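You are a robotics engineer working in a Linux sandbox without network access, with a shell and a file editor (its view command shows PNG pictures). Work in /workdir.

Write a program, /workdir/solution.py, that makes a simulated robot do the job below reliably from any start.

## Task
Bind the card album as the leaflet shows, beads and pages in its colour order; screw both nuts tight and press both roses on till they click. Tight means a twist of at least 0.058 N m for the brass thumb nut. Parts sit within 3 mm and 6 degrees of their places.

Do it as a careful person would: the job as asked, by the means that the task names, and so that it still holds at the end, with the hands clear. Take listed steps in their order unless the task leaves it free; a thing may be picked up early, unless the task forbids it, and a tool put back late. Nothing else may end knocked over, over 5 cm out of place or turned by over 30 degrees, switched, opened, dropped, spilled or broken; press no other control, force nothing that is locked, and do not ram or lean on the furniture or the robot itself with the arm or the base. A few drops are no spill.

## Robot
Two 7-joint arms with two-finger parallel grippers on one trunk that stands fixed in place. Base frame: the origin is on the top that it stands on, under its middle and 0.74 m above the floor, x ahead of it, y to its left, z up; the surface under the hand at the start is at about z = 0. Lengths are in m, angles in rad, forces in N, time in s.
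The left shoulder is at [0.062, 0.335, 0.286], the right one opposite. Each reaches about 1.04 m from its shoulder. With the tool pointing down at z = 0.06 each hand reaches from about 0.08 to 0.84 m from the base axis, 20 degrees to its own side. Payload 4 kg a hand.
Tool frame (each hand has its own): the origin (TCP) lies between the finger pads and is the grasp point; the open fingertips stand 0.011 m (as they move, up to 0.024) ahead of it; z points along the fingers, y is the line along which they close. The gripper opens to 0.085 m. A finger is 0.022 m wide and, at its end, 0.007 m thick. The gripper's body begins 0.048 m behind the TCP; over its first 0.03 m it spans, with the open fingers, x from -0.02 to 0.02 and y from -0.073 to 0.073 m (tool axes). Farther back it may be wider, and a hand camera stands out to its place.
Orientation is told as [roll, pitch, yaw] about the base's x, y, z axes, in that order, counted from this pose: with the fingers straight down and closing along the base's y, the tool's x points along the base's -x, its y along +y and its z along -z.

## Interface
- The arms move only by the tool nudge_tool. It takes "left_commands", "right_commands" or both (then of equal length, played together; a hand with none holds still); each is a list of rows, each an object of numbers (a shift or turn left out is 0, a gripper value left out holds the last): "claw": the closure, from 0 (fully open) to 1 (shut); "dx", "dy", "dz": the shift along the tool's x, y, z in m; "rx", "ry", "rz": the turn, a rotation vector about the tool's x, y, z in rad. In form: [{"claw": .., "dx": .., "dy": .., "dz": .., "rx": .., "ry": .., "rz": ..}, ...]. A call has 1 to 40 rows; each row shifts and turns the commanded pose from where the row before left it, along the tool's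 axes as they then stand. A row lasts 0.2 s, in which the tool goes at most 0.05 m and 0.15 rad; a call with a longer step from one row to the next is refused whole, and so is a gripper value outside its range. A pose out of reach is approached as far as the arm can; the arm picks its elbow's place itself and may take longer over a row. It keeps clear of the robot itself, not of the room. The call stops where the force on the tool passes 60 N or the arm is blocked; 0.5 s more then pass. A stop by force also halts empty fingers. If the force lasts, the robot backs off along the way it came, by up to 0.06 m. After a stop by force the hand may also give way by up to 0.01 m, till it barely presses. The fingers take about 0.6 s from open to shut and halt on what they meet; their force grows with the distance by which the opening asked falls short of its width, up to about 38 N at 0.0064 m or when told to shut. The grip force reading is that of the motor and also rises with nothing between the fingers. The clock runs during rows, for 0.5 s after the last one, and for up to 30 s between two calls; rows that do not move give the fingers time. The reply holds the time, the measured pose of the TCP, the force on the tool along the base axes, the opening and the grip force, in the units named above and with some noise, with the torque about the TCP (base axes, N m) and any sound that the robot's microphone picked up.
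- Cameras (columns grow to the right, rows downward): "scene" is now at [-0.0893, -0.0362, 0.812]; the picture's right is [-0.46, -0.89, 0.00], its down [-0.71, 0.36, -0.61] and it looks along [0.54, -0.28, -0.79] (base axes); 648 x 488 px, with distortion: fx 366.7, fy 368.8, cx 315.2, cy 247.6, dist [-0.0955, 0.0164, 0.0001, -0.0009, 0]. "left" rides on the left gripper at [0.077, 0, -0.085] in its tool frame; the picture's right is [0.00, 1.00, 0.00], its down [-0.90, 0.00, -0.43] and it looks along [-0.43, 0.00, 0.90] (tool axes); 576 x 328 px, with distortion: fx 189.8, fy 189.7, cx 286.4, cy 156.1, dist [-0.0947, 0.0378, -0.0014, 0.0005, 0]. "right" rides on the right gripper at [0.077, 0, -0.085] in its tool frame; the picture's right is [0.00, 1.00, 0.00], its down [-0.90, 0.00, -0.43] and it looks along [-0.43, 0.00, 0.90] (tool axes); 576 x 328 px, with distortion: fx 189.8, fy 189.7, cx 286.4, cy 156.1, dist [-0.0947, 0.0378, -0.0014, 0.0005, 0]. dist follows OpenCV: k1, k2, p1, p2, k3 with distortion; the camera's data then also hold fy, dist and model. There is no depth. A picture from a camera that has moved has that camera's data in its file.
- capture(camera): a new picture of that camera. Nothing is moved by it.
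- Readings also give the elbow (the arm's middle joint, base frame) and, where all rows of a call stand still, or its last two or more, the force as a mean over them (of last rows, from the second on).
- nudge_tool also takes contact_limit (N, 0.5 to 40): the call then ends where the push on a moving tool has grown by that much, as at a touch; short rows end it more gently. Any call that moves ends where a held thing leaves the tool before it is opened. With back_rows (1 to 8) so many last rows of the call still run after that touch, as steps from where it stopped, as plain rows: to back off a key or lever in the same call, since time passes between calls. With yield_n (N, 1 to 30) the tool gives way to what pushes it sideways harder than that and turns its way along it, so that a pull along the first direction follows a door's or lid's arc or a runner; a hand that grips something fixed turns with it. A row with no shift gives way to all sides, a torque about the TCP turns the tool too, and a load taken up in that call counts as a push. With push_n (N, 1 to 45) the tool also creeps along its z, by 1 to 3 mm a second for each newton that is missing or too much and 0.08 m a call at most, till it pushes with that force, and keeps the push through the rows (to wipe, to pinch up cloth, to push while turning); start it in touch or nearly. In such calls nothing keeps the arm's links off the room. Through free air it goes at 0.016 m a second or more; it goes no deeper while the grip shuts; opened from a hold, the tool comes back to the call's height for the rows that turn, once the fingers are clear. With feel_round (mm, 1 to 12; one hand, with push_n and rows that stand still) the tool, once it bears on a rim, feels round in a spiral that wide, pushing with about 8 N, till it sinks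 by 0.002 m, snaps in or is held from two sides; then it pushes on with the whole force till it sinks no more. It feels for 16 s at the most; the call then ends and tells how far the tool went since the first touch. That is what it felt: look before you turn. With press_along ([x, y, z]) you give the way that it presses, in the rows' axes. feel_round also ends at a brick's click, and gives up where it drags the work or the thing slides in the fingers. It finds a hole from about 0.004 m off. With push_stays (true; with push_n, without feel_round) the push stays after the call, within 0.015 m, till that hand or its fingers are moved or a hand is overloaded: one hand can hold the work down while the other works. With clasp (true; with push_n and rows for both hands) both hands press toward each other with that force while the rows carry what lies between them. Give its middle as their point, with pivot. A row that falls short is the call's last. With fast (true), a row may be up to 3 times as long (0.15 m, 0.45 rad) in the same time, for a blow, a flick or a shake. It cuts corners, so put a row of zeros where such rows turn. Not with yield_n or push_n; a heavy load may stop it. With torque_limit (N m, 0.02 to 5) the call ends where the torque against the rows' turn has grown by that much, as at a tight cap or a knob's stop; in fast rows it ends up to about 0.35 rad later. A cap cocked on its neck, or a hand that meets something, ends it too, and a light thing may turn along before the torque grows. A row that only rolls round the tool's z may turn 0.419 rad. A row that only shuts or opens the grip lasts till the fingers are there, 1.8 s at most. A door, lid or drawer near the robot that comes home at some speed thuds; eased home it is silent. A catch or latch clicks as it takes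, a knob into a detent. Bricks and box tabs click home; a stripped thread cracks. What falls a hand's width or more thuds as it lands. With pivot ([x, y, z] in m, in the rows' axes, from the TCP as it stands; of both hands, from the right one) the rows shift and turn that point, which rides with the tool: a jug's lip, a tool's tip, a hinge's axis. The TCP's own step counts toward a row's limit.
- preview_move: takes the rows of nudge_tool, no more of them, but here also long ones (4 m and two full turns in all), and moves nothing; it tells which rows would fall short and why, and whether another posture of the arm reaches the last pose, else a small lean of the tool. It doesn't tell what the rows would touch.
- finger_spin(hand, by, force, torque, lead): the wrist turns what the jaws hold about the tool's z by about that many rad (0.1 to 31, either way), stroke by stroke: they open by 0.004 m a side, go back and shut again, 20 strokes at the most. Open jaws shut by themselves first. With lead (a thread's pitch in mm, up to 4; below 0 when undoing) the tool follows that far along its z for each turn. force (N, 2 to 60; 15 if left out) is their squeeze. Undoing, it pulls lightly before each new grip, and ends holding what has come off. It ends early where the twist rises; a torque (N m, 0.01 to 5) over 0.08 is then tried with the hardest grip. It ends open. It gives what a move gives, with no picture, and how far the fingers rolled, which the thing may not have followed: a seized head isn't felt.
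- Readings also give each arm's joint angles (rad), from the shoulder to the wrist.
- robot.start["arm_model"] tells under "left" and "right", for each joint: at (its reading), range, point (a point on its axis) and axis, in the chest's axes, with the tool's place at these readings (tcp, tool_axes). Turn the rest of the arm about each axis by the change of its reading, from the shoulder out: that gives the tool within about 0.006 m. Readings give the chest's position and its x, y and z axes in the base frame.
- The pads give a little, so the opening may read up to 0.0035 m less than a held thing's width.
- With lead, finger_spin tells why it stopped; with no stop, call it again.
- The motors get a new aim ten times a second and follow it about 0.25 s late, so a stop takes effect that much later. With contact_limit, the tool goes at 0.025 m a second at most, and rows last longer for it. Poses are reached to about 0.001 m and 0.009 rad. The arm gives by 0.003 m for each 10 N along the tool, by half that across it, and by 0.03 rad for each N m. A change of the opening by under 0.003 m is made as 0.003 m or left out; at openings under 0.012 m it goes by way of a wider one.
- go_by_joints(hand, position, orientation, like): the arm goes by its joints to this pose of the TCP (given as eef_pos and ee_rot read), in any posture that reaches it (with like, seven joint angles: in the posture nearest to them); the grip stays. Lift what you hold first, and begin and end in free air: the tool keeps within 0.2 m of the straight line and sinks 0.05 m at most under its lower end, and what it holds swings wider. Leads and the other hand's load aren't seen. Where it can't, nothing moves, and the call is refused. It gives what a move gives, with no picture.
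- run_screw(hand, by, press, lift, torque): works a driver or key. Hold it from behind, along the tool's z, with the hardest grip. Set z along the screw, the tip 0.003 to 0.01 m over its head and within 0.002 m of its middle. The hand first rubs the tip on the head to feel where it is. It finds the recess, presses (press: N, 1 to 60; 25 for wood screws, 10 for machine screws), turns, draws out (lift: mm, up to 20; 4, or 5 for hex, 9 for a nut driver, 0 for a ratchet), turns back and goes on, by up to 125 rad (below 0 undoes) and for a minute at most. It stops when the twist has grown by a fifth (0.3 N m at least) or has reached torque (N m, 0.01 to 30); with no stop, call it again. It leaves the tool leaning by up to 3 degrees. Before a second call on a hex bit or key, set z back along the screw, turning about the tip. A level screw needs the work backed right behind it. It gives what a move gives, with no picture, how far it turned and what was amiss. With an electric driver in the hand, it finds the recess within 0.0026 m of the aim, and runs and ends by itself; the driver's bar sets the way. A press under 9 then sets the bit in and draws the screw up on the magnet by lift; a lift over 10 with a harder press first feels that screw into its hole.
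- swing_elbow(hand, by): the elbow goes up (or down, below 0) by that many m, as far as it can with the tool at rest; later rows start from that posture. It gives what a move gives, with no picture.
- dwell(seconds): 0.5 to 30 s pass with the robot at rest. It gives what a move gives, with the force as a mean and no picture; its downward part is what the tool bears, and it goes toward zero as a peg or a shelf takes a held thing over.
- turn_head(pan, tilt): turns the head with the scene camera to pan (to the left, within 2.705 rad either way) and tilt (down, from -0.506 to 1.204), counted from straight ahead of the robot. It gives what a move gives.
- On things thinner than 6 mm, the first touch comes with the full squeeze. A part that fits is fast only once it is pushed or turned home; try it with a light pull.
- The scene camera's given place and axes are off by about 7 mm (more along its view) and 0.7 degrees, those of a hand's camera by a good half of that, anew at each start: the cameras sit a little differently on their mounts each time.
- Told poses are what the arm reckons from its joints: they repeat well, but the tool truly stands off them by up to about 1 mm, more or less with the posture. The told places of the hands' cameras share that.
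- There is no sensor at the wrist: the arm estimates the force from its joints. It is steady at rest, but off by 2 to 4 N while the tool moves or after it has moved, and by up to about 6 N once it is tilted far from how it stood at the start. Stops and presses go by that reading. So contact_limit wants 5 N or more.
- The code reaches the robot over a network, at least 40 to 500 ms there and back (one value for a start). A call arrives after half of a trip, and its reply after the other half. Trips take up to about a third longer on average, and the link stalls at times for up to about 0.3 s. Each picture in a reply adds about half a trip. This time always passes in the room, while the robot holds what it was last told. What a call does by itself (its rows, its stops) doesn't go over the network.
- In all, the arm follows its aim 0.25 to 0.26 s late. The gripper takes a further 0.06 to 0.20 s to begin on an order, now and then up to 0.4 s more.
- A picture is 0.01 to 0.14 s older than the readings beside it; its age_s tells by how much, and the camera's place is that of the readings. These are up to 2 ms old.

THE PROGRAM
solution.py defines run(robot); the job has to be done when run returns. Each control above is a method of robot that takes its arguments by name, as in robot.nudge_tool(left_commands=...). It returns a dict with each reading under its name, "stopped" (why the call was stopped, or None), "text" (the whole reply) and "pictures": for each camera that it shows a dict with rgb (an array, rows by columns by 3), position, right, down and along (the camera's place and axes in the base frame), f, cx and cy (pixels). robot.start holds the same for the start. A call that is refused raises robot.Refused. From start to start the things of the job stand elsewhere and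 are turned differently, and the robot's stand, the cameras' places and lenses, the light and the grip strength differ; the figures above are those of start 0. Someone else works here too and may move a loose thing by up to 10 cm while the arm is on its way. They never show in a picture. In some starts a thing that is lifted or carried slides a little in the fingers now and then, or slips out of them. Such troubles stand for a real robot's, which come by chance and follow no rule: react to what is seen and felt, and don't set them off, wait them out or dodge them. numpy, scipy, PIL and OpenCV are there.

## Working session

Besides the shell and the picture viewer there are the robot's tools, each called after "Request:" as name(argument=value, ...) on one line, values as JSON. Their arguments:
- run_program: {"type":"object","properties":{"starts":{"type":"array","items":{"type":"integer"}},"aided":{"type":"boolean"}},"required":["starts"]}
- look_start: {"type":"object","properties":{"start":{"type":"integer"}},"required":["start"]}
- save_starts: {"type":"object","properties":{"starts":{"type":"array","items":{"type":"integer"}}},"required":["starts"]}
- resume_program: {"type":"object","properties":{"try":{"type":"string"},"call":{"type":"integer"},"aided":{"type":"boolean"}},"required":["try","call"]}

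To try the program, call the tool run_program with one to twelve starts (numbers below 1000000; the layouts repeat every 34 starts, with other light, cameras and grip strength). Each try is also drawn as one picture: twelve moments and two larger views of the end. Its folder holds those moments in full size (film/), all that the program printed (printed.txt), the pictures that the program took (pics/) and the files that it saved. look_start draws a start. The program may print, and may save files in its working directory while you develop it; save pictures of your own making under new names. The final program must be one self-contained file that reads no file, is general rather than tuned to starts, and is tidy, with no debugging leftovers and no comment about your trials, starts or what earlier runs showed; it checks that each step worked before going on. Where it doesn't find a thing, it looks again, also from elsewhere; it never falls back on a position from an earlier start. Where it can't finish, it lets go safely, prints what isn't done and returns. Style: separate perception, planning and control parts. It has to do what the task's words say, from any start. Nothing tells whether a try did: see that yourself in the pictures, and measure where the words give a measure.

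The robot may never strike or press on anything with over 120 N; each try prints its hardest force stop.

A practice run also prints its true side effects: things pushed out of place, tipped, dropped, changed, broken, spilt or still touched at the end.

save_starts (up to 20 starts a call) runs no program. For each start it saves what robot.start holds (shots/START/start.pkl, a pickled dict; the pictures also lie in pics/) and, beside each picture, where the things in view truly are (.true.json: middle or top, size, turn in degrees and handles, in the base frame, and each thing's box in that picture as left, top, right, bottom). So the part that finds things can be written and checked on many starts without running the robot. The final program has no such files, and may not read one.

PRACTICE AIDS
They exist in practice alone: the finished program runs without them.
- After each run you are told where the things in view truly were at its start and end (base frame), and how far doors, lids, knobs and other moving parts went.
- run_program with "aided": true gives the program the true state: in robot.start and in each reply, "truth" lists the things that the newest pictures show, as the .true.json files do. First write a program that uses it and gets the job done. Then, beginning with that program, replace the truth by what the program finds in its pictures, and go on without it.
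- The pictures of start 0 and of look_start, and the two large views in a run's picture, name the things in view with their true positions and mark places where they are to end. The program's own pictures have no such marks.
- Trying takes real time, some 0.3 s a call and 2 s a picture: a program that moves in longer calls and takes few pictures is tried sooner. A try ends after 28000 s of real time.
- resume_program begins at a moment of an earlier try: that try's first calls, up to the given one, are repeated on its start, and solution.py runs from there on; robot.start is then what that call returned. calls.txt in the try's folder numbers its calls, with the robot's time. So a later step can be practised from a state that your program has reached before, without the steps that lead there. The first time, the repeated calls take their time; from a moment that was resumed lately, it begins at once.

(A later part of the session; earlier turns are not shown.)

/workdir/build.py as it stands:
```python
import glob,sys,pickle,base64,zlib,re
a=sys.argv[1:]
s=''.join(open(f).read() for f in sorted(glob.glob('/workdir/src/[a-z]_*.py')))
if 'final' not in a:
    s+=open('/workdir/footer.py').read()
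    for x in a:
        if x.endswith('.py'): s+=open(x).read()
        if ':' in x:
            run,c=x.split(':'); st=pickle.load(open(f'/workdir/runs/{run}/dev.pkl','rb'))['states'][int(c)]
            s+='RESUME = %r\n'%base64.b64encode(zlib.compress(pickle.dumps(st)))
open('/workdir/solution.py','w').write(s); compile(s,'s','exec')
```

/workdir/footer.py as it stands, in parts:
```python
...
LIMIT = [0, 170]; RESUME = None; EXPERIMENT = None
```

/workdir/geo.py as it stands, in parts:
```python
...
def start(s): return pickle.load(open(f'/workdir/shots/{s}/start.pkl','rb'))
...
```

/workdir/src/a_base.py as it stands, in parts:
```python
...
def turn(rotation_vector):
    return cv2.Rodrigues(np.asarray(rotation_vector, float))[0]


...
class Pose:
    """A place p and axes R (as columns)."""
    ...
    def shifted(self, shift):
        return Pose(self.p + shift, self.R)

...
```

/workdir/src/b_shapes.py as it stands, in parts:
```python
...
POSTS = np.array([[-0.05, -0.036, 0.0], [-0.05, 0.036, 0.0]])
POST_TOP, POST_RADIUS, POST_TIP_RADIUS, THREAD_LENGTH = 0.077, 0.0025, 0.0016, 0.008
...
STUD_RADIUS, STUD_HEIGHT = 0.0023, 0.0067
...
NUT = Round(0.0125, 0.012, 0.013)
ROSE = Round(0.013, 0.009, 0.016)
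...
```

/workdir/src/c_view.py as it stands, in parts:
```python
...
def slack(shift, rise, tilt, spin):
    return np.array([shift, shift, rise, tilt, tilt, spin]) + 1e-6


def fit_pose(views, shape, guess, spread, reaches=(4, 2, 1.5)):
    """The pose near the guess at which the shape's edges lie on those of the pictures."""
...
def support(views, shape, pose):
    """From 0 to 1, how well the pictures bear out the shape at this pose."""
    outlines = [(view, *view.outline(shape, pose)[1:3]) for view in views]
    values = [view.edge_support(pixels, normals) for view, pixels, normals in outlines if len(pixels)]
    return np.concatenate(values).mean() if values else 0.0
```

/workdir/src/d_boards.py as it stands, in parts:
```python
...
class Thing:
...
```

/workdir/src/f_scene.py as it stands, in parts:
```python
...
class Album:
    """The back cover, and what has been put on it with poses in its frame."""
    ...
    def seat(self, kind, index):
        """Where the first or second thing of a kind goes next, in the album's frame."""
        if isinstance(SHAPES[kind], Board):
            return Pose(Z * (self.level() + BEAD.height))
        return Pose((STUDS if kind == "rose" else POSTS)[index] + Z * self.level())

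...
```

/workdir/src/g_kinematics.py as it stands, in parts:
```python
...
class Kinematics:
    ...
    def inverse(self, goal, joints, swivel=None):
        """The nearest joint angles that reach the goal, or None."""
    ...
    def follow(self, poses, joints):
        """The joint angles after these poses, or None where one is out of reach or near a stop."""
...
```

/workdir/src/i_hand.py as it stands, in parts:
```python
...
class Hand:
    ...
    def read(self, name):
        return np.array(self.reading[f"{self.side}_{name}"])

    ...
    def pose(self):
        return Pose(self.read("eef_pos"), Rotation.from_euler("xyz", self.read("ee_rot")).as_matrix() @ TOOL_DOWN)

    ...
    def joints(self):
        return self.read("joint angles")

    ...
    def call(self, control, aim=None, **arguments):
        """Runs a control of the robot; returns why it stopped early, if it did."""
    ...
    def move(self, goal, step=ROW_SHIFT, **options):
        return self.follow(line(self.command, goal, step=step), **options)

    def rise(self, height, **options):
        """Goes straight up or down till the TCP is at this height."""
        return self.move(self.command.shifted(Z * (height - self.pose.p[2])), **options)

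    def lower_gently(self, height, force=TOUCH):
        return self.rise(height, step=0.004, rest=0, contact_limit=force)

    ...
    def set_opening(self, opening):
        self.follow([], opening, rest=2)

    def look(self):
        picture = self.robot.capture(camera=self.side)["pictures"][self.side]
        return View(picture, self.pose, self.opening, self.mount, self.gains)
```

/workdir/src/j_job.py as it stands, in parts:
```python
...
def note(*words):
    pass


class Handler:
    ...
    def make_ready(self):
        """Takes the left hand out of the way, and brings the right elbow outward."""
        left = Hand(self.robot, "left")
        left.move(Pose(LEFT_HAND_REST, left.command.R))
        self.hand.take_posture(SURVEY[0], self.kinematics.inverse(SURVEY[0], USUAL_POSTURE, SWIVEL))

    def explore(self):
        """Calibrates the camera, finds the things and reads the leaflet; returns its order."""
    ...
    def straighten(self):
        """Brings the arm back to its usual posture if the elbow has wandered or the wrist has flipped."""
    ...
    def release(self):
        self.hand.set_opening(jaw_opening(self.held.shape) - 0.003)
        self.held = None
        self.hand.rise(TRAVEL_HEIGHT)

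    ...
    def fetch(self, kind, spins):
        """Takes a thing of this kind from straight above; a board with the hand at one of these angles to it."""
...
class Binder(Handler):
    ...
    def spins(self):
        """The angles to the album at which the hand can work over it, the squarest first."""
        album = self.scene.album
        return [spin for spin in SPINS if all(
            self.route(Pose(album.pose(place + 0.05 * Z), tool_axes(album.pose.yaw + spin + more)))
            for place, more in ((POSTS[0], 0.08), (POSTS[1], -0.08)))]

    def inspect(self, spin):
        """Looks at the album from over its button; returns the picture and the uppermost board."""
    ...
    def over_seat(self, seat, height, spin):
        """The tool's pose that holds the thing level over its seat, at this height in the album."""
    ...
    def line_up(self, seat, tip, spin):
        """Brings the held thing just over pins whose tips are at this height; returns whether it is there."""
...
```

```bash
cd /workdir; cat > exp7.py <<'E'
LIMIT[1]=420
def _txt(h): return [t for t in h.reading['text'].split('\n') if not t.startswith(('left_','right_','chest','head','t:'))]
def _setup(b):
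    b.make_ready(); b.explore(); b.straighten(); b.inspect(b.spins()[0])
def _roll(h,angle,step=.3,**o):
    c=h.command=h.pose; n=int(np.ceil(abs(angle)/step)); j=h.joints[6]; st=h.follow([c@Pose(np.zeros(3),turn(Z*angle*(i+1)/n)) for i in range(n)],**o); h.command=h.pose
    return round(j-h.joints[6],3)
def _rose(b,offs,f,r):
    h=b.hand; sc=b.scene; cov=[t for t in sc.loose if t.kind=='front cover'][0]; sc.loose.remove(cov); sc.loose.append(Thing('back cover',sc.album.pose))
    al=sc.album=Album(cov.pose,[Thing('front cover',Pose(np.zeros(3)))])
    for idx in (0,1):
        spin=b.spins()[0]; b.fetch('rose',[spin]); seat=al.seat('rose',idx); tip=seat.p[2]+STUD_HEIGHT
        b.line_up(seat,tip,spin); g=b.over_seat(seat,tip,spin); c=h.command
        def dz(): return np.round((h.pose.p-g.p)@al.pose.R*1e3,1).tolist()
        h.move(c.shifted(al.pose.R@np.array([*offs[idx],0])*1e-3)); h.lower_gently(g.p[2]-.008,5); note('TOUCH',offs[idx],dz(),_txt(h))
        st=h.follow([],rest=10,push_n=f,feel_round=r); note('FEEL',dz(),h.read('wrist_force'),_txt(h)); h.command=h.pose
        if 'snap' not in h.reading['text']:
            h.follow([],rest=10,push_n=35); note('PUSH',dz(),h.read('wrist_force'),_txt(h)); h.command=h.pose
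        h.rise(h.pose.p[2]+.001); note('UP',dz(),h.read('wrist_force')); b.release(); al.fitted.append(Thing('rose',seat)); v,_=b.inspect(spin); p=fit_pose([v],ROSE,al.pose@seat,slack(.001,.002,0,0)); note('rose at',(al.pose.inverse()@p).p*1e3-seat.p*1e3,support([v],ROSE,p))
def _nut(b,mode,push=15,limit=None,grip=0.,force=8):
    h=b.hand; al=b.scene.album; spin=b.spins()[0]
    if mode=='spin':
        for lim in (.04,.07,.12):
            for a in (1.,-1.): note('FREE',lim,_roll(h,a,.1,torque_limit=lim),h.read('wrist_torque'),_txt(h))
        for _ in range(6): h.call('dwell',seconds=.5); note('DWELL',h.read('wrist_torque'))
    b.fetch('nut',[spin]); seat=Pose(POSTS[0]+Z*.068); b.line_up(seat,POST_TOP,spin); z0=b.over_seat(seat,POST_TOP,spin).p[2]
    h.lower_gently(z0-.009,5); note('nut touch',(h.pose.p[2]-z0)*1e3); z=h.pose.p[2]
    def see():
        v=h.look(); p=fit_pose([v],NUT,v.tool@b.held.pose,slack(.002,.003,0,0),(4,3,2,1.5)); note('  nut z',p.p*1e3)
    def fs(by,**k):
        h.call('finger_spin',hand='right',by=by,**dict(dict(force=force,torque=.075,lead=1.0),**k)); note('SPIN',by,k,(h.pose.p[2]-z0)*1e3,h.pose.p*1e3,_txt(h)); see()
    if mode in('spin','lead'):
        for _ in range(3): fs(17.9,lead=1. if mode=='spin' else 2.5)
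    else:
        fs(17.9); fs(9)
        for k in range(6):
            _roll(h,h.joints[6]-.6,.4); h.set_opening(grip); o=h.opening
            h.follow([],rest=5,push_n=push); z1=h.pose.p[2]
            got=_roll(h,3.,.1 if limit else .2,push_n=push,**(dict(torque_limit=limit) if limit else {})); note('STROKE',got,o,(z1-z0)*1e3,(h.pose.p[2]-z0)*1e3,h.read('wrist_force'),h.read('wrist_torque'),_txt(h))
            if k>=3:
                T=[]
                for _ in range(3): h.call('dwell',seconds=.5); T.append(h.read('wrist_torque')[2])
                note('   T',T)
            h.rise(h.pose.p[2]+.0002*push); h.set_opening(.034); see()
    b.release(); b.inspect(spin)
def EXPERIMENT(b):
    _setup(b); x=b.robot.start['right_eef_pos']; k=PLAN[min(PLAN,key=lambda q:np.linalg.norm(np.array(q)-x))]; k(b)
PLAN={(0.4513,-0.3034,0.333):lambda b:_nut(b,'spin'),(0.4872,-0.5147,0.3366):lambda b:_nut(b,'lead',force=15),
(0.446,-0.3108,0.3251):lambda b:_nut(b,'rows',15,.08),(0.3832,-0.3854,0.3252):lambda b:_nut(b,'rows',15,.15),(0.4827,-0.3438,0.2847):lambda b:_nut(b,'rows',15,.3),
(0.4969,-0.4247,0.3261):lambda b:_nut(b,'rows',18,None),(0.4245,-0.3393,0.3092):lambda b:_nut(b,'rows',8,None),
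(0.5264,-0.4499,0.2682):lambda b:_rose(b,((0,0),(1.5,1.5)),30,3),(0.4747,-0.465,0.3525):lambda b:_rose(b,((0,0),(0,-2)),30,4),(0.501,-0.3394,0.2623):lambda b:_rose(b,((-1,0),(2,0)),20,3),
(0.5077,-0.4585,0.286):lambda b:_rose(b,((-1,0),(-3,0)),20,3),(0.35,-0.2976,0.347):lambda b:_rose(b,((0,2),(-1,0)),40,3)}
E
python build.py exp7.py
```

```text
(no output)
```

Request:
run_program(starts=[0,7,10,12,14,16,20,1,9,17,23,24], aided=true)

```text
start 0: the program ran to its end; ended at 293 s after 62 calls; force stops 0; side effects: none; picture: runs/016_start0/film.png
truly, at the start (base frame, m): album back cover middle [0.56, -0.15, 0.044], turned 0.0 degrees; spacer bead middle [0.522, -0.04, 0.011], turned 46.0 degrees; spacer bead middle [0.673, -0.388, 0.005], turned -113.0 degrees; album page middle [0.803, -0.091, 0.012], turned -47.0 degrees; spacer bead middle [0.794, -0.364, 0.011], turned -126.0 degrees; spacer bead middle [0.383, -0.358, 0.011], turned -155.0 degrees; album page middle [0.27, -0.329, 0.012], turned 59.0 degrees; spacer bead middle [0.423, -0.022, 0.011], turned 118.0 degrees; spacer bead middle [0.68, -0.171, 0.011], turned -171.0 degrees; album page middle [0.281, -0.137, 0.012], turned -159.0 degrees; spacer bead middle [0.448, -0.343, 0.011], turned -100.0 degrees; spacer bead middle [0.706, -0.353, 0.011], turned 132.0 degrees; album page middle [0.89, -0.298, 0.012], turned 7.0 degrees; spacer bead middle [0.684, -0.253, 0.011], turned 177.0 degrees; spacer bead middle [0.381, -0.291, 0.011], turned -86.0 degrees; album front cover middle [0.56, -0.31, 0.013], turned 1.0 degrees
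truly, at the end (base frame, m): album back cover middle [0.573, -0.187, 0.044], turned -37.0 degrees; spacer bead middle [0.522, -0.04, 0.011], turned 46.0 degrees; spacer bead middle [0.673, -0.388, 0.005], turned -113.0 degrees; album page middle [0.803, -0.091, 0.012], turned -47.0 degrees; spacer bead middle [0.794, -0.364, 0.011], turned -126.0 degrees; spacer bead middle [0.383, -0.358, 0.011], turned -155.0 degrees; album page middle [0.27, -0.329, 0.012], turned 59.0 degrees; spacer bead middle [0.423, -0.022, 0.011], turned 118.0 degrees; spacer bead middle [0.68, -0.171, 0.011], turned -171.0 degrees; album page middle [0.281, -0.137, 0.012], turned -159.0 degrees; spacer bead middle [0.448, -0.343, 0.011], turned -100.0 degrees; spacer bead middle [0.706, -0.353, 0.011], turned 132.0 degrees; album page middle [0.89, -0.298, 0.012], turned 7.0 degrees; spacer bead middle [0.684, -0.253, 0.011], turned 177.0 degrees; spacer bead middle [0.381, -0.291, 0.011], turned -86.0 degrees; album front cover middle [0.554, -0.332, 0.013], turned -8.0 degrees

start 7: the program ran to its end; ended at 310 s after 56 calls; force stops 0; side effects: album bead on the floor; picture: runs/016_start7/film.png
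truly, at the start (base frame, m): album back cover middle [0.556, -0.148, 0.044], turned -1.0 degrees; spacer bead middle [0.668, -0.031, 0.011], turned 132.0 degrees; spacer bead middle [0.666, -0.217, 0.011], turned 55.0 degrees; album page middle [0.876, -0.07, 0.012], turned 41.0 degrees; spacer bead middle [0.67, -0.331, 0.011], turned -100.0 degrees; spacer bead middle [0.451, -0.197, 0.011], turned 172.0 degrees; album page middle [0.215, -0.318, 0.012], turned -155.0 degrees; spacer bead middle [0.57, -0.058, 0.011], turned -159.0 degrees; spacer bead middle [0.641, -0.366, 0.011], turned 28.0 degrees; album page middle [0.282, -0.11, 0.012], turned 0.0 degrees; spacer bead middle [0.464, -0.389, 0.008], turned -6.0 degrees; spacer bead middle [0.825, -0.388, 0.008], turned 179.0 degrees; album page middle [0.83, -0.277, 0.012], turned -3.0 degrees; spacer bead middle [0.652, -0.261, 0.011], turned 10.0 degrees; spacer bead middle [0.359, -0.356, 0.011], turned -96.0 degrees; album front cover middle [0.554, -0.308, 0.013], turned 0.0 degrees
truly, at the end (base frame, m): album back cover middle [0.46, -0.224, 0.044], turned -175.0 degrees; spacer bead middle [0.668, -0.031, 0.011], turned 132.0 degrees; spacer bead middle [0.666, -0.217, 0.011], turned 55.0 degrees; album page middle [0.876, -0.07, 0.012], turned 41.0 degrees; spacer bead middle [0.67, -0.331, 0.011], turned -100.0 degrees; spacer bead middle [0.58, -0.322, 0.011], turned -21.0 degrees; album page middle [0.215, -0.318, 0.012], turned -155.0 degrees; spacer bead middle [0.599, -0.054, 0.011], turned -86.0 degrees; spacer bead middle [0.641, -0.366, 0.011], turned 28.0 degrees; album page middle [0.282, -0.11, 0.012], turned 0.0 degrees; spacer bead middle [0.651, -0.719, -0.735], turned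 -120.0 degrees; spacer bead middle [0.825, -0.388, 0.008], turned 179.0 degrees; album page middle [0.83, -0.277, 0.012], turned -3.0 degrees; spacer bead middle [0.652, -0.261, 0.011], turned 10.0 degrees; spacer bead middle [0.359, -0.356, 0.011], turned -96.0 degrees; album front cover middle [0.527, -0.386, 0.012], turned -10.0 degrees

start 10: the program ran to its end; ended at 260 s after 94 calls; force stops 0; side effects: none; picture: runs/016_start10/film.png
truly, at the start (base frame, m): album back cover middle [0.57, -0.152, 0.044], turned -1.0 degrees; spacer bead middle [0.418, -0.072, 0.011], turned 53.0 degrees; spacer bead middle [0.728, -0.383, 0.011], turned -88.0 degrees; album page middle [0.887, -0.07, 0.012], turned 137.0 degrees; spacer bead middle [0.738, -0.242, 0.011], turned 171.0 degrees; spacer bead middle [0.469, -0.303, 0.011], turned -19.0 degrees; album page middle [0.267, -0.312, 0.012], turned 58.0 degrees; spacer bead middle [0.385, -0.026, 0.011], turned -38.0 degrees; spacer bead middle [0.746, -0.349, 0.011], turned 65.0 degrees; album page middle [0.296, -0.112, 0.012], turned 0.0 degrees; spacer bead middle [0.396, -0.189, 0.011], turned -92.0 degrees; spacer bead middle [0.429, -0.359, 0.011], turned -75.0 degrees; album page middle [0.888, -0.259, 0.012], turned -40.0 degrees; spacer bead middle [0.444, -0.204, 0.011], turned 142.0 degrees; spacer bead middle [0.452, -0.26, 0.011], turned -20.0 degrees; album front cover middle [0.567, -0.312, 0.013], turned 0.0 degrees
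truly, at the end (base frame, m): album back cover middle [0.581, -0.172, 0.044], turned -23.0 degrees; spacer bead middle [0.418, -0.072, 0.011], turned 53.0 degrees; spacer bead middle [0.728, -0.383, 0.011], turned -88.0 degrees; album page middle [0.887, -0.07, 0.012], turned 137.0 degrees; spacer bead middle [0.738, -0.242, 0.011], turned 171.0 degrees; spacer bead middle [0.469, -0.303, 0.011], turned -19.0 degrees; album page middle [0.267, -0.312, 0.012], turned 58.0 degrees; spacer bead middle [0.385, -0.026, 0.011], turned -38.0 degrees; spacer bead middle [0.746, -0.349, 0.011], turned 65.0 degrees; album page middle [0.296, -0.112, 0.012], turned 0.0 degrees; spacer bead middle [0.396, -0.189, 0.011], turned -92.0 degrees; spacer bead middle [0.429, -0.359, 0.011], turned -75.0 degrees; album page middle [0.888, -0.259, 0.012], turned -40.0 degrees; spacer bead middle [0.444, -0.204, 0.011], turned 142.0 degrees; spacer bead middle [0.452, -0.26, 0.011], turned -20.0 degrees; album front cover middle [0.567, -0.314, 0.013], turned -1.0 degrees

start 12: the program ran to its end; ended at 268 s after 94 calls; force stops 0; side effects: none; picture: runs/016_start12/film.png
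truly, at the start (base frame, m): album back cover middle [0.563, -0.152, 0.044], turned -1.0 degrees; spacer bead middle [0.624, -0.043, 0.011], turned 45.0 degrees; spacer bead middle [0.713, -0.365, 0.011], turned 161.0 degrees; album page middle [0.838, -0.085, 0.012], turned -166.0 degrees; spacer bead middle [0.778, -0.333, 0.011], turned 45.0 degrees; spacer bead middle [0.452, -0.376, 0.011], turned -6.0 degrees; album page middle [0.286, -0.272, 0.012], turned -4.0 degrees; spacer bead middle [0.691, -0.037, 0.011], turned -155.0 degrees; spacer bead middle [0.74, -0.237, 0.011], turned -28.0 degrees; album page middle [0.288, -0.112, 0.012], turned 0.0 degrees; spacer bead middle [0.403, -0.167, 0.011], turned 111.0 degrees; spacer bead middle [0.47, -0.256, 0.011], turned 5.0 degrees; album page middle [0.896, -0.289, 0.012], turned -136.0 degrees; spacer bead middle [0.268, -0.361, 0.011], turned -26.0 degrees; spacer bead middle [0.665, -0.26, 0.011], turned -101.0 degrees; album front cover middle [0.56, -0.312, 0.013], turned 0.0 degrees
truly, at the end (base frame, m): album back cover middle [0.571, -0.17, 0.044], turned -19.0 degrees; spacer bead middle [0.624, -0.042, 0.011], turned 45.0 degrees; spacer bead middle [0.713, -0.365, 0.011], turned 161.0 degrees; album page middle [0.838, -0.085, 0.012], turned -166.0 degrees; spacer bead middle [0.778, -0.333, 0.011], turned 45.0 degrees; spacer bead middle [0.452, -0.376, 0.011], turned -6.0 degrees; album page middle [0.286, -0.272, 0.012], turned -4.0 degrees; spacer bead middle [0.691, -0.037, 0.011], turned -155.0 degrees; spacer bead middle [0.74, -0.237, 0.011], turned -28.0 degrees; album page middle [0.288, -0.112, 0.012], turned 0.0 degrees; spacer bead middle [0.403, -0.167, 0.011], turned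 111.0 degrees; spacer bead middle [0.47, -0.256, 0.011], turned 5.0 degrees; album page middle [0.896, -0.289, 0.012], turned -136.0 degrees; spacer bead middle [0.268, -0.361, 0.011], turned -26.0 degrees; spacer bead middle [0.665, -0.26, 0.011], turned -101.0 degrees; album front cover middle [0.56, -0.312, 0.013], turned 0.0 degrees

start 14: the program ran to its end; ended at 274 s after 94 calls; force stops 0; side effects: none; picture: runs/016_start14/film.png
truly, at the start (base frame, m): album back cover middle [0.559, -0.15, 0.044], turned -1.0 degrees; spacer bead middle [0.636, -0.059, 0.011], turned 85.0 degrees; spacer bead middle [0.677, -0.305, 0.011], turned -114.0 degrees; album page middle [0.867, -0.077, 0.012], turned -4.0 degrees; spacer bead middle [0.465, -0.265, 0.011], turned -127.0 degrees; spacer bead middle [0.434, -0.33, 0.011], turned -77.0 degrees; album page middle [0.214, -0.321, 0.012], turned 142.0 degrees; spacer bead middle [0.408, -0.022, 0.011], turned 19.0 degrees; spacer bead middle [0.733, -0.285, 0.011], turned -153.0 degrees; album page middle [0.285, -0.109, 0.012], turned 0.0 degrees; spacer bead middle [0.725, -0.328, 0.011], turned -44.0 degrees; spacer bead middle [0.407, -0.251, 0.011], turned 132.0 degrees; album page middle [0.864, -0.293, 0.012], turned -64.0 degrees; spacer bead middle [0.463, -0.207, 0.011], turned 34.0 degrees; spacer bead middle [0.392, -0.356, 0.011], turned -54.0 degrees; album front cover middle [0.556, -0.309, 0.013], turned 0.0 degrees
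truly, at the end (base frame, m): album back cover middle [0.566, -0.165, 0.044], turned -17.0 degrees; spacer bead middle [0.636, -0.059, 0.011], turned 85.0 degrees; spacer bead middle [0.677, -0.305, 0.011], turned -114.0 degrees; album page middle [0.867, -0.077, 0.012], turned -4.0 degrees; spacer bead middle [0.465, -0.265, 0.011], turned -127.0 degrees; spacer bead middle [0.434, -0.33, 0.011], turned -77.0 degrees; album page middle [0.214, -0.321, 0.012], turned 142.0 degrees; spacer bead middle [0.408, -0.022, 0.011], turned 19.0 degrees; spacer bead middle [0.734, -0.285, 0.011], turned -153.0 degrees; album page middle [0.285, -0.109, 0.012], turned 0.0 degrees; spacer bead middle [0.725, -0.328, 0.011], turned -44.0 degrees; spacer bead middle [0.407, -0.25, 0.011], turned 132.0 degrees; album page middle [0.864, -0.293, 0.012], turned -64.0 degrees; spacer bead middle [0.463, -0.207, 0.011], turned 34.0 degrees; spacer bead middle [0.392, -0.356, 0.011], turned -54.0 degrees; album front cover middle [0.556, -0.309, 0.013], turned 0.0 degrees

start 16: the program ran to its end; ended at 315 s after 94 calls; force stops 0; side effects: none; picture: runs/016_start16/film.png
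truly, at the start (base frame, m): album back cover middle [0.563, -0.154, 0.044], turned -2.0 degrees; spacer bead middle [0.642, -0.036, 0.011], turned 42.0 degrees; spacer bead middle [0.659, -0.28, 0.011], turned -59.0 degrees; album page middle [0.873, -0.116, 0.012], turned -45.0 degrees; spacer bead middle [0.65, -0.21, 0.011], turned -140.0 degrees; spacer bead middle [0.406, -0.392, 0.008], turned 5.0 degrees; album page middle [0.248, -0.32, 0.012], turned 81.0 degrees; spacer bead middle [0.599, -0.057, 0.011], turned -147.0 degrees; spacer bead middle [0.718, -0.292, 0.011], turned 90.0 degrees; album page middle [0.289, -0.111, 0.012], turned -1.0 degrees; spacer bead middle [0.448, -0.235, 0.011], turned 90.0 degrees; spacer bead middle [0.406, -0.336, 0.011], turned 114.0 degrees; album page middle [0.834, -0.287, 0.012], turned -4.0 degrees; spacer bead middle [0.657, -0.174, 0.011], turned 20.0 degrees; spacer bead middle [0.356, -0.39, 0.008], turned 170.0 degrees; album front cover middle [0.558, -0.314, 0.013], turned -1.0 degrees
truly, at the end (base frame, m): album back cover middle [0.57, -0.212, 0.044], turned -55.0 degrees; spacer bead middle [0.642, -0.036, 0.011], turned 42.0 degrees; spacer bead middle [0.659, -0.28, 0.011], turned -59.0 degrees; album page middle [0.873, -0.116, 0.012], turned -45.0 degrees; spacer bead middle [0.662, -0.234, 0.011], turned -102.0 degrees; spacer bead middle [0.406, -0.392, 0.008], turned 5.0 degrees; album page middle [0.248, -0.32, 0.012], turned 81.0 degrees; spacer bead middle [0.599, -0.057, 0.011], turned -147.0 degrees; spacer bead middle [0.718, -0.292, 0.011], turned 90.0 degrees; album page middle [0.289, -0.111, 0.012], turned -1.0 degrees; spacer bead middle [0.448, -0.235, 0.011], turned 90.0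 degrees; spacer bead middle [0.406, -0.336, 0.011], turned 114.0 degrees; album page middle [0.834, -0.287, 0.012], turned -4.0 degrees; spacer bead middle [0.668, -0.185, 0.011], turned 48.0 degrees; spacer bead middle [0.356, -0.39, 0.008], turned 170.0 degrees; album front cover middle [0.541, -0.355, 0.013], turned -9.0 degrees

start 20: the program ran to its end; ended at 295 s after 94 calls; force stops 0; side effects: none; picture: runs/016_start20/film.png
truly, at the start (base frame, m): album back cover middle [0.56, -0.15, 0.044], turned 0.0 degrees; spacer bead middle [0.538, -0.048, 0.011], turned -138.0 degrees; spacer bead middle [0.785, -0.366, 0.011], turned -102.0 degrees; album page middle [0.883, -0.093, 0.012], turned -163.0 degrees; spacer bead middle [0.71, -0.244, 0.011], turned -173.0 degrees; spacer bead middle [0.446, -0.367, 0.011], turned 103.0 degrees; album page middle [0.241, -0.33, 0.012], turned 59.0 degrees; spacer bead middle [0.345, -0.025, 0.011], turned 159.0 degrees; spacer bead middle [0.47, -0.197, 0.011], turned -50.0 degrees; album page middle [0.285, -0.115, 0.012], turned 1.0 degrees; spacer bead middle [0.421, -0.209, 0.011], turned -13.0 degrees; spacer bead middle [0.663, -0.26, 0.011], turned 100.0 degrees; album page middle [0.903, -0.263, 0.012], turned -175.0 degrees; spacer bead middle [0.283, -0.204, 0.011], turned -24.0 degrees; spacer bead middle [0.356, -0.39, 0.008], turned 179.0 degrees; album front cover middle [0.56, -0.31, 0.013], turned 1.0 degrees
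truly, at the end (base frame, m): album back cover middle [0.54, -0.136, 0.044], turned 28.0 degrees; spacer bead middle [0.555, -0.039, 0.011], turned -109.0 degrees; spacer bead middle [0.785, -0.366, 0.011], turned -102.0 degrees; album page middle [0.883, -0.093, 0.012], turned -163.0 degrees; spacer bead middle [0.71, -0.244, 0.011], turned -173.0 degrees; spacer bead middle [0.446, -0.367, 0.011], turned 103.0 degrees; album page middle [0.241, -0.33, 0.012], turned 59.0 degrees; spacer bead middle [0.345, -0.025, 0.011], turned 159.0 degrees; spacer bead middle [0.623, -0.168, 0.011], turned -129.0 degrees; album page middle [0.285, -0.115, 0.012], turned 1.0 degrees; spacer bead middle [0.491, -0.034, 0.011], turned 2.0 degrees; spacer bead middle [0.663, -0.26, 0.011], turned 100.0 degrees; album page middle [0.903, -0.263, 0.012], turned -175.0 degrees; spacer bead middle [0.283, -0.204, 0.011], turned -24.0 degrees; spacer bead middle [0.356, -0.39, 0.008], turned 179.0 degrees; album front cover middle [0.533, -0.387, 0.012], turned -5.0 degrees

start 1: the program ran to its end; ended at 115 s after 58 calls; force stops 0; side effects: none; picture: runs/016_start1/film.png
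truly, at the start (base frame, m): album back cover middle [0.56, -0.15, 0.044], turned 0.0 degrees; spacer bead middle [0.525, -0.048, 0.011], turned -25.0 degrees; spacer bead middle [0.667, -0.346, 0.011], turned -180.0 degrees; album page middle [0.89, -0.06, 0.012], turned -33.0 degrees; spacer bead middle [0.69, -0.388, 0.008], turned -83.0 degrees; spacer bead middle [0.397, -0.385, 0.009], turned -131.0 degrees; album page middle [0.294, -0.298, 0.012], turned 172.0 degrees; spacer bead middle [0.458, -0.076, 0.011], turned -65.0 degrees; spacer bead middle [0.742, -0.33, 0.011], turned -169.0 degrees; album page middle [0.285, -0.115, 0.012], turned 1.0 degrees; spacer bead middle [0.408, -0.25, 0.011], turned -161.0 degrees; spacer bead middle [0.446, -0.252, 0.011], turned -114.0 degrees; album page middle [0.902, -0.281, 0.012], turned 179.0 degrees; spacer bead middle [0.423, -0.344, 0.011], turned -75.0 degrees; spacer bead middle [0.452, -0.39, 0.005], turned 56.0 degrees; album front cover middle [0.56, -0.31, 0.013], turned 1.0 degrees
truly, at the end (base frame, m): album back cover middle [0.56, -0.15, 0.044], turned 0.0 degrees; spacer bead middle [0.525, -0.048, 0.011], turned -25.0 degrees; spacer bead middle [0.667, -0.346, 0.011], turned -180.0 degrees; album page middle [0.89, -0.06, 0.012], turned -33.0 degrees; spacer bead middle [0.69, -0.388, 0.008], turned -83.0 degrees; spacer bead middle [0.397, -0.385, 0.009], turned -131.0 degrees; album page middle [0.294, -0.298, 0.012], turned 172.0 degrees; spacer bead middle [0.458, -0.076, 0.011], turned -65.0 degrees; spacer bead middle [0.742, -0.33, 0.011], turned -169.0 degrees; album page middle [0.285, -0.115, 0.012], turned 1.0 degrees; spacer bead middle [0.408, -0.25, 0.011], turned -161.0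 degrees; spacer bead middle [0.446, -0.252, 0.011], turned -114.0 degrees; album page middle [0.902, -0.281, 0.012], turned 179.0 degrees; spacer bead middle [0.423, -0.344, 0.011], turned -75.0 degrees; spacer bead middle [0.452, -0.39, 0.005], turned 56.0 degrees; album front cover middle [0.558, -0.308, 0.013], turned 0.0 degrees

start 9: the program ran to its end; ended at 126 s after 58 calls; force stops 0; side effects: none; picture: runs/016_start9/film.png
truly, at the start (base frame, m): album back cover middle [0.56, -0.15, 0.044], turned 0.0 degrees; spacer bead middle [0.423, -0.015, 0.009], turned -93.0 degrees; spacer bead middle [0.696, -0.371, 0.011], turned 160.0 degrees; album page middle [0.839, -0.091, 0.012], turned -82.0 degrees; spacer bead middle [0.703, -0.191, 0.011], turned 95.0 degrees; spacer bead middle [0.423, -0.338, 0.011], turned -117.0 degrees; album page middle [0.203, -0.278, 0.012], turned -110.0 degrees; spacer bead middle [0.402, -0.079, 0.011], turned 126.0 degrees; spacer bead middle [0.716, -0.27, 0.011], turned -160.0 degrees; album page middle [0.285, -0.115, 0.012], turned 1.0 degrees; spacer bead middle [0.388, -0.21, 0.011], turned 34.0 degrees; spacer bead middle [0.651, -0.203, 0.011], turned 86.0 degrees; album page middle [0.85, -0.25, 0.012], turned 103.0 degrees; spacer bead middle [0.652, -0.27, 0.011], turned -139.0 degrees; spacer bead middle [0.384, -0.334, 0.011], turned -144.0 degrees; album front cover middle [0.56, -0.31, 0.013], turned 1.0 degrees
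truly, at the end (base frame, m): album back cover middle [0.56, -0.15, 0.044], turned 0.0 degrees; spacer bead middle [0.423, -0.015, 0.009], turned -93.0 degrees; spacer bead middle [0.696, -0.371, 0.011], turned 160.0 degrees; album page middle [0.839, -0.091, 0.012], turned -82.0 degrees; spacer bead middle [0.423, -0.338, 0.011], turned -117.0 degrees; album page middle [0.203, -0.278, 0.012], turned -110.0 degrees; spacer bead middle [0.402, -0.079, 0.011], turned 126.0 degrees; spacer bead middle [0.716, -0.27, 0.011], turned -160.0 degrees; album page middle [0.285, -0.115, 0.012], turned 1.0 degrees; spacer bead middle [0.388, -0.21, 0.011], turned 34.0 degrees; spacer bead middle [0.651, -0.203, 0.011], turned 86.0 degrees; album page middle [0.85, -0.25, 0.012], turned 103.0 degrees; spacer bead middle [0.652, -0.27, 0.011], turned -139.0 degrees; spacer bead middle [0.384, -0.334, 0.011], turned -144.0 degrees; album front cover middle [0.561, -0.308, 0.013], turned 2.0 degrees; brass thumb nut middle [0.445, -0.149, 0.013], turned 29.0 degrees

start 17: the program ran to its end; ended at 123 s after 59 calls; force stops 0; side effects: none; picture: runs/016_start17/film.png
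truly, at the start (base frame, m): album back cover middle [0.56, -0.15, 0.044], turned 0.0 degrees; spacer bead middle [0.617, -0.058, 0.011], turned -179.0 degrees; spacer bead middle [0.711, -0.244, 0.011], turned -48.0 degrees; album page middle [0.898, -0.077, 0.012], turned 16.0 degrees; spacer bead middle [0.658, -0.254, 0.011], turned 44.0 degrees; spacer bead middle [0.368, -0.292, 0.011], turned 113.0 degrees; album page middle [0.232, -0.279, 0.012], turned -126.0 degrees; spacer bead middle [0.382, -0.066, 0.011], turned 27.0 degrees; spacer bead middle [0.737, -0.187, 0.011], turned -47.0 degrees; album page middle [0.285, -0.115, 0.012], turned 1.0 degrees; spacer bead middle [0.44, -0.16, 0.011], turned 0.0 degrees; spacer bead middle [0.677, -0.338, 0.011], turned -153.0 degrees; album page middle [0.826, -0.299, 0.012], turned 169.0 degrees; spacer bead middle [0.363, -0.365, 0.011], turned 60.0 degrees; spacer bead middle [0.648, -0.194, 0.011], turned 108.0 degrees; album front cover middle [0.56, -0.31, 0.013], turned 1.0 degrees
truly, at the end (base frame, m): album back cover middle [0.56, -0.15, 0.044], turned 0.0 degrees; spacer bead middle [0.617, -0.058, 0.011], turned -179.0 degrees; spacer bead middle [0.711, -0.244, 0.011], turned -48.0 degrees; album page middle [0.898, -0.077, 0.012], turned 16.0 degrees; spacer bead middle [0.658, -0.254, 0.011], turned 44.0 degrees; spacer bead middle [0.368, -0.292, 0.011], turned 113.0 degrees; album page middle [0.232, -0.279, 0.012], turned -126.0 degrees; spacer bead middle [0.382, -0.066, 0.011], turned 27.0 degrees; spacer bead middle [0.737, -0.187, 0.011], turned -47.0 degrees; album page middle [0.285, -0.115, 0.012], turned 1.0 degrees; spacer bead middle [0.44, -0.16, 0.011], turned 0.0 degrees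; spacer bead middle [0.677, -0.338, 0.011], turned -153.0 degrees; album page middle [0.826, -0.299, 0.012], turned 169.0 degrees; spacer bead middle [0.363, -0.365, 0.011], turned 60.0 degrees; spacer bead middle [0.648, -0.194, 0.011], turned 108.0 degrees; album front cover middle [0.559, -0.3, 0.013], turned 4.0 degrees

start 23: the program ran to its end; ended at 128 s after 60 calls; force stops 0; side effects: none; picture: runs/016_start23/film.png
truly, at the start (base frame, m): album back cover middle [0.56, -0.15, 0.044], turned 0.0 degrees; spacer bead middle [0.406, -0.087, 0.011], turned 94.0 degrees; spacer bead middle [0.686, -0.2, 0.011], turned 137.0 degrees; album page middle [0.848, -0.094, 0.012], turned 133.0 degrees; spacer bead middle [0.745, -0.306, 0.011], turned -131.0 degrees; spacer bead middle [0.389, -0.195, 0.011], turned 0.0 degrees; album page middle [0.275, -0.293, 0.012], turned -92.0 degrees; spacer bead middle [0.59, -0.056, 0.011], turned 156.0 degrees; spacer bead middle [0.717, -0.239, 0.011], turned -88.0 degrees; album page middle [0.285, -0.115, 0.012], turned 1.0 degrees; spacer bead middle [0.461, -0.294, 0.011], turned -68.0 degrees; spacer bead middle [0.7, -0.308, 0.011], turned -118.0 degrees; album page middle [0.863, -0.296, 0.012], turned -3.0 degrees; spacer bead middle [0.423, -0.25, 0.011], turned 176.0 degrees; spacer bead middle [0.462, -0.221, 0.011], turned -159.0 degrees; album front cover middle [0.56, -0.31, 0.013], turned 1.0 degrees
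truly, at the end (base frame, m): album back cover middle [0.56, -0.15, 0.044], turned 0.0 degrees; spacer bead middle [0.406, -0.087, 0.011], turned 94.0 degrees; spacer bead middle [0.686, -0.2, 0.011], turned 137.0 degrees; album page middle [0.848, -0.094, 0.012], turned 133.0 degrees; spacer bead middle [0.745, -0.306, 0.011], turned -131.0 degrees; spacer bead middle [0.389, -0.195, 0.011], turned 0.0 degrees; album page middle [0.275, -0.293, 0.012], turned -92.0 degrees; spacer bead middle [0.59, -0.056, 0.011], turned 156.0 degrees; spacer bead middle [0.717, -0.239, 0.011], turned -88.0 degrees; album page middle [0.285, -0.115, 0.012], turned 1.0 degrees; spacer bead middle [0.461, -0.294, 0.011], turned -68.0 degrees; spacer bead middle [0.7, -0.308, 0.011], turned -118.0 degrees; album page middle [0.863, -0.296, 0.012], turned -3.0 degrees; spacer bead middle [0.423, -0.25, 0.011], turned 176.0 degrees; spacer bead middle [0.462, -0.221, 0.011], turned -159.0 degrees; album front cover middle [0.561, -0.307, 0.013], turned -1.0 degrees

start 24: the program ran to its end; ended at 166 s after 78 calls; force stops 0; side effects: none; picture: runs/016_start24/film.png
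truly, at the start (base frame, m): album back cover middle [0.56, -0.15, 0.044], turned 0.0 degrees; spacer bead middle [0.62, -0.046, 0.011], turned 98.0 degrees; spacer bead middle [0.852, -0.361, 0.011], turned -13.0 degrees; album page middle [0.848, -0.096, 0.012], turned -143.0 degrees; spacer bead middle [0.764, -0.364, 0.011], turned -178.0 degrees; spacer bead middle [0.447, -0.16, 0.011], turned -36.0 degrees; album page middle [0.198, -0.322, 0.011], turned 9.0 degrees; spacer bead middle [0.384, -0.055, 0.011], turned -43.0 degrees; spacer bead middle [0.73, -0.244, 0.011], turned 155.0 degrees; album page middle [0.285, -0.115, 0.012], turned 1.0 degrees; spacer bead middle [0.455, -0.253, 0.011], turned -6.0 degrees; spacer bead middle [0.676, -0.36, 0.011], turned -63.0 degrees; album page middle [0.835, -0.275, 0.012], turned -2.0 degrees; spacer bead middle [0.374, -0.313, 0.011], turned -96.0 degrees; spacer bead middle [0.38, -0.367, 0.011], turned 101.0 degrees; album front cover middle [0.56, -0.31, 0.013], turned 1.0 degrees
truly, at the end (base frame, m): album back cover middle [0.56, -0.15, 0.044], turned 0.0 degrees; spacer bead middle [0.62, -0.046, 0.011], turned 98.0 degrees; spacer bead middle [0.852, -0.361, 0.011], turned -13.0 degrees; album page middle [0.848, -0.096, 0.012], turned -143.0 degrees; spacer bead middle [0.764, -0.364, 0.011], turned -178.0 degrees; spacer bead middle [0.447, -0.16, 0.011], turned -36.0 degrees; album page middle [0.198, -0.322, 0.011], turned 9.0 degrees; spacer bead middle [0.384, -0.055, 0.011], turned -43.0 degrees; spacer bead middle [0.73, -0.244, 0.011], turned 155.0 degrees; album page middle [0.285, -0.115, 0.012], turned 1.0 degrees; spacer bead middle [0.455, -0.253, 0.011], turned -6.0 degrees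; spacer bead middle [0.676, -0.36, 0.011], turned -63.0 degrees; album page middle [0.835, -0.275, 0.012], turned -2.0 degrees; spacer bead middle [0.374, -0.313, 0.011], turned -96.0 degrees; spacer bead middle [0.38, -0.367, 0.011], turned 101.0 degrees; album front cover middle [0.562, -0.297, 0.013], turned -3.0 degrees
```

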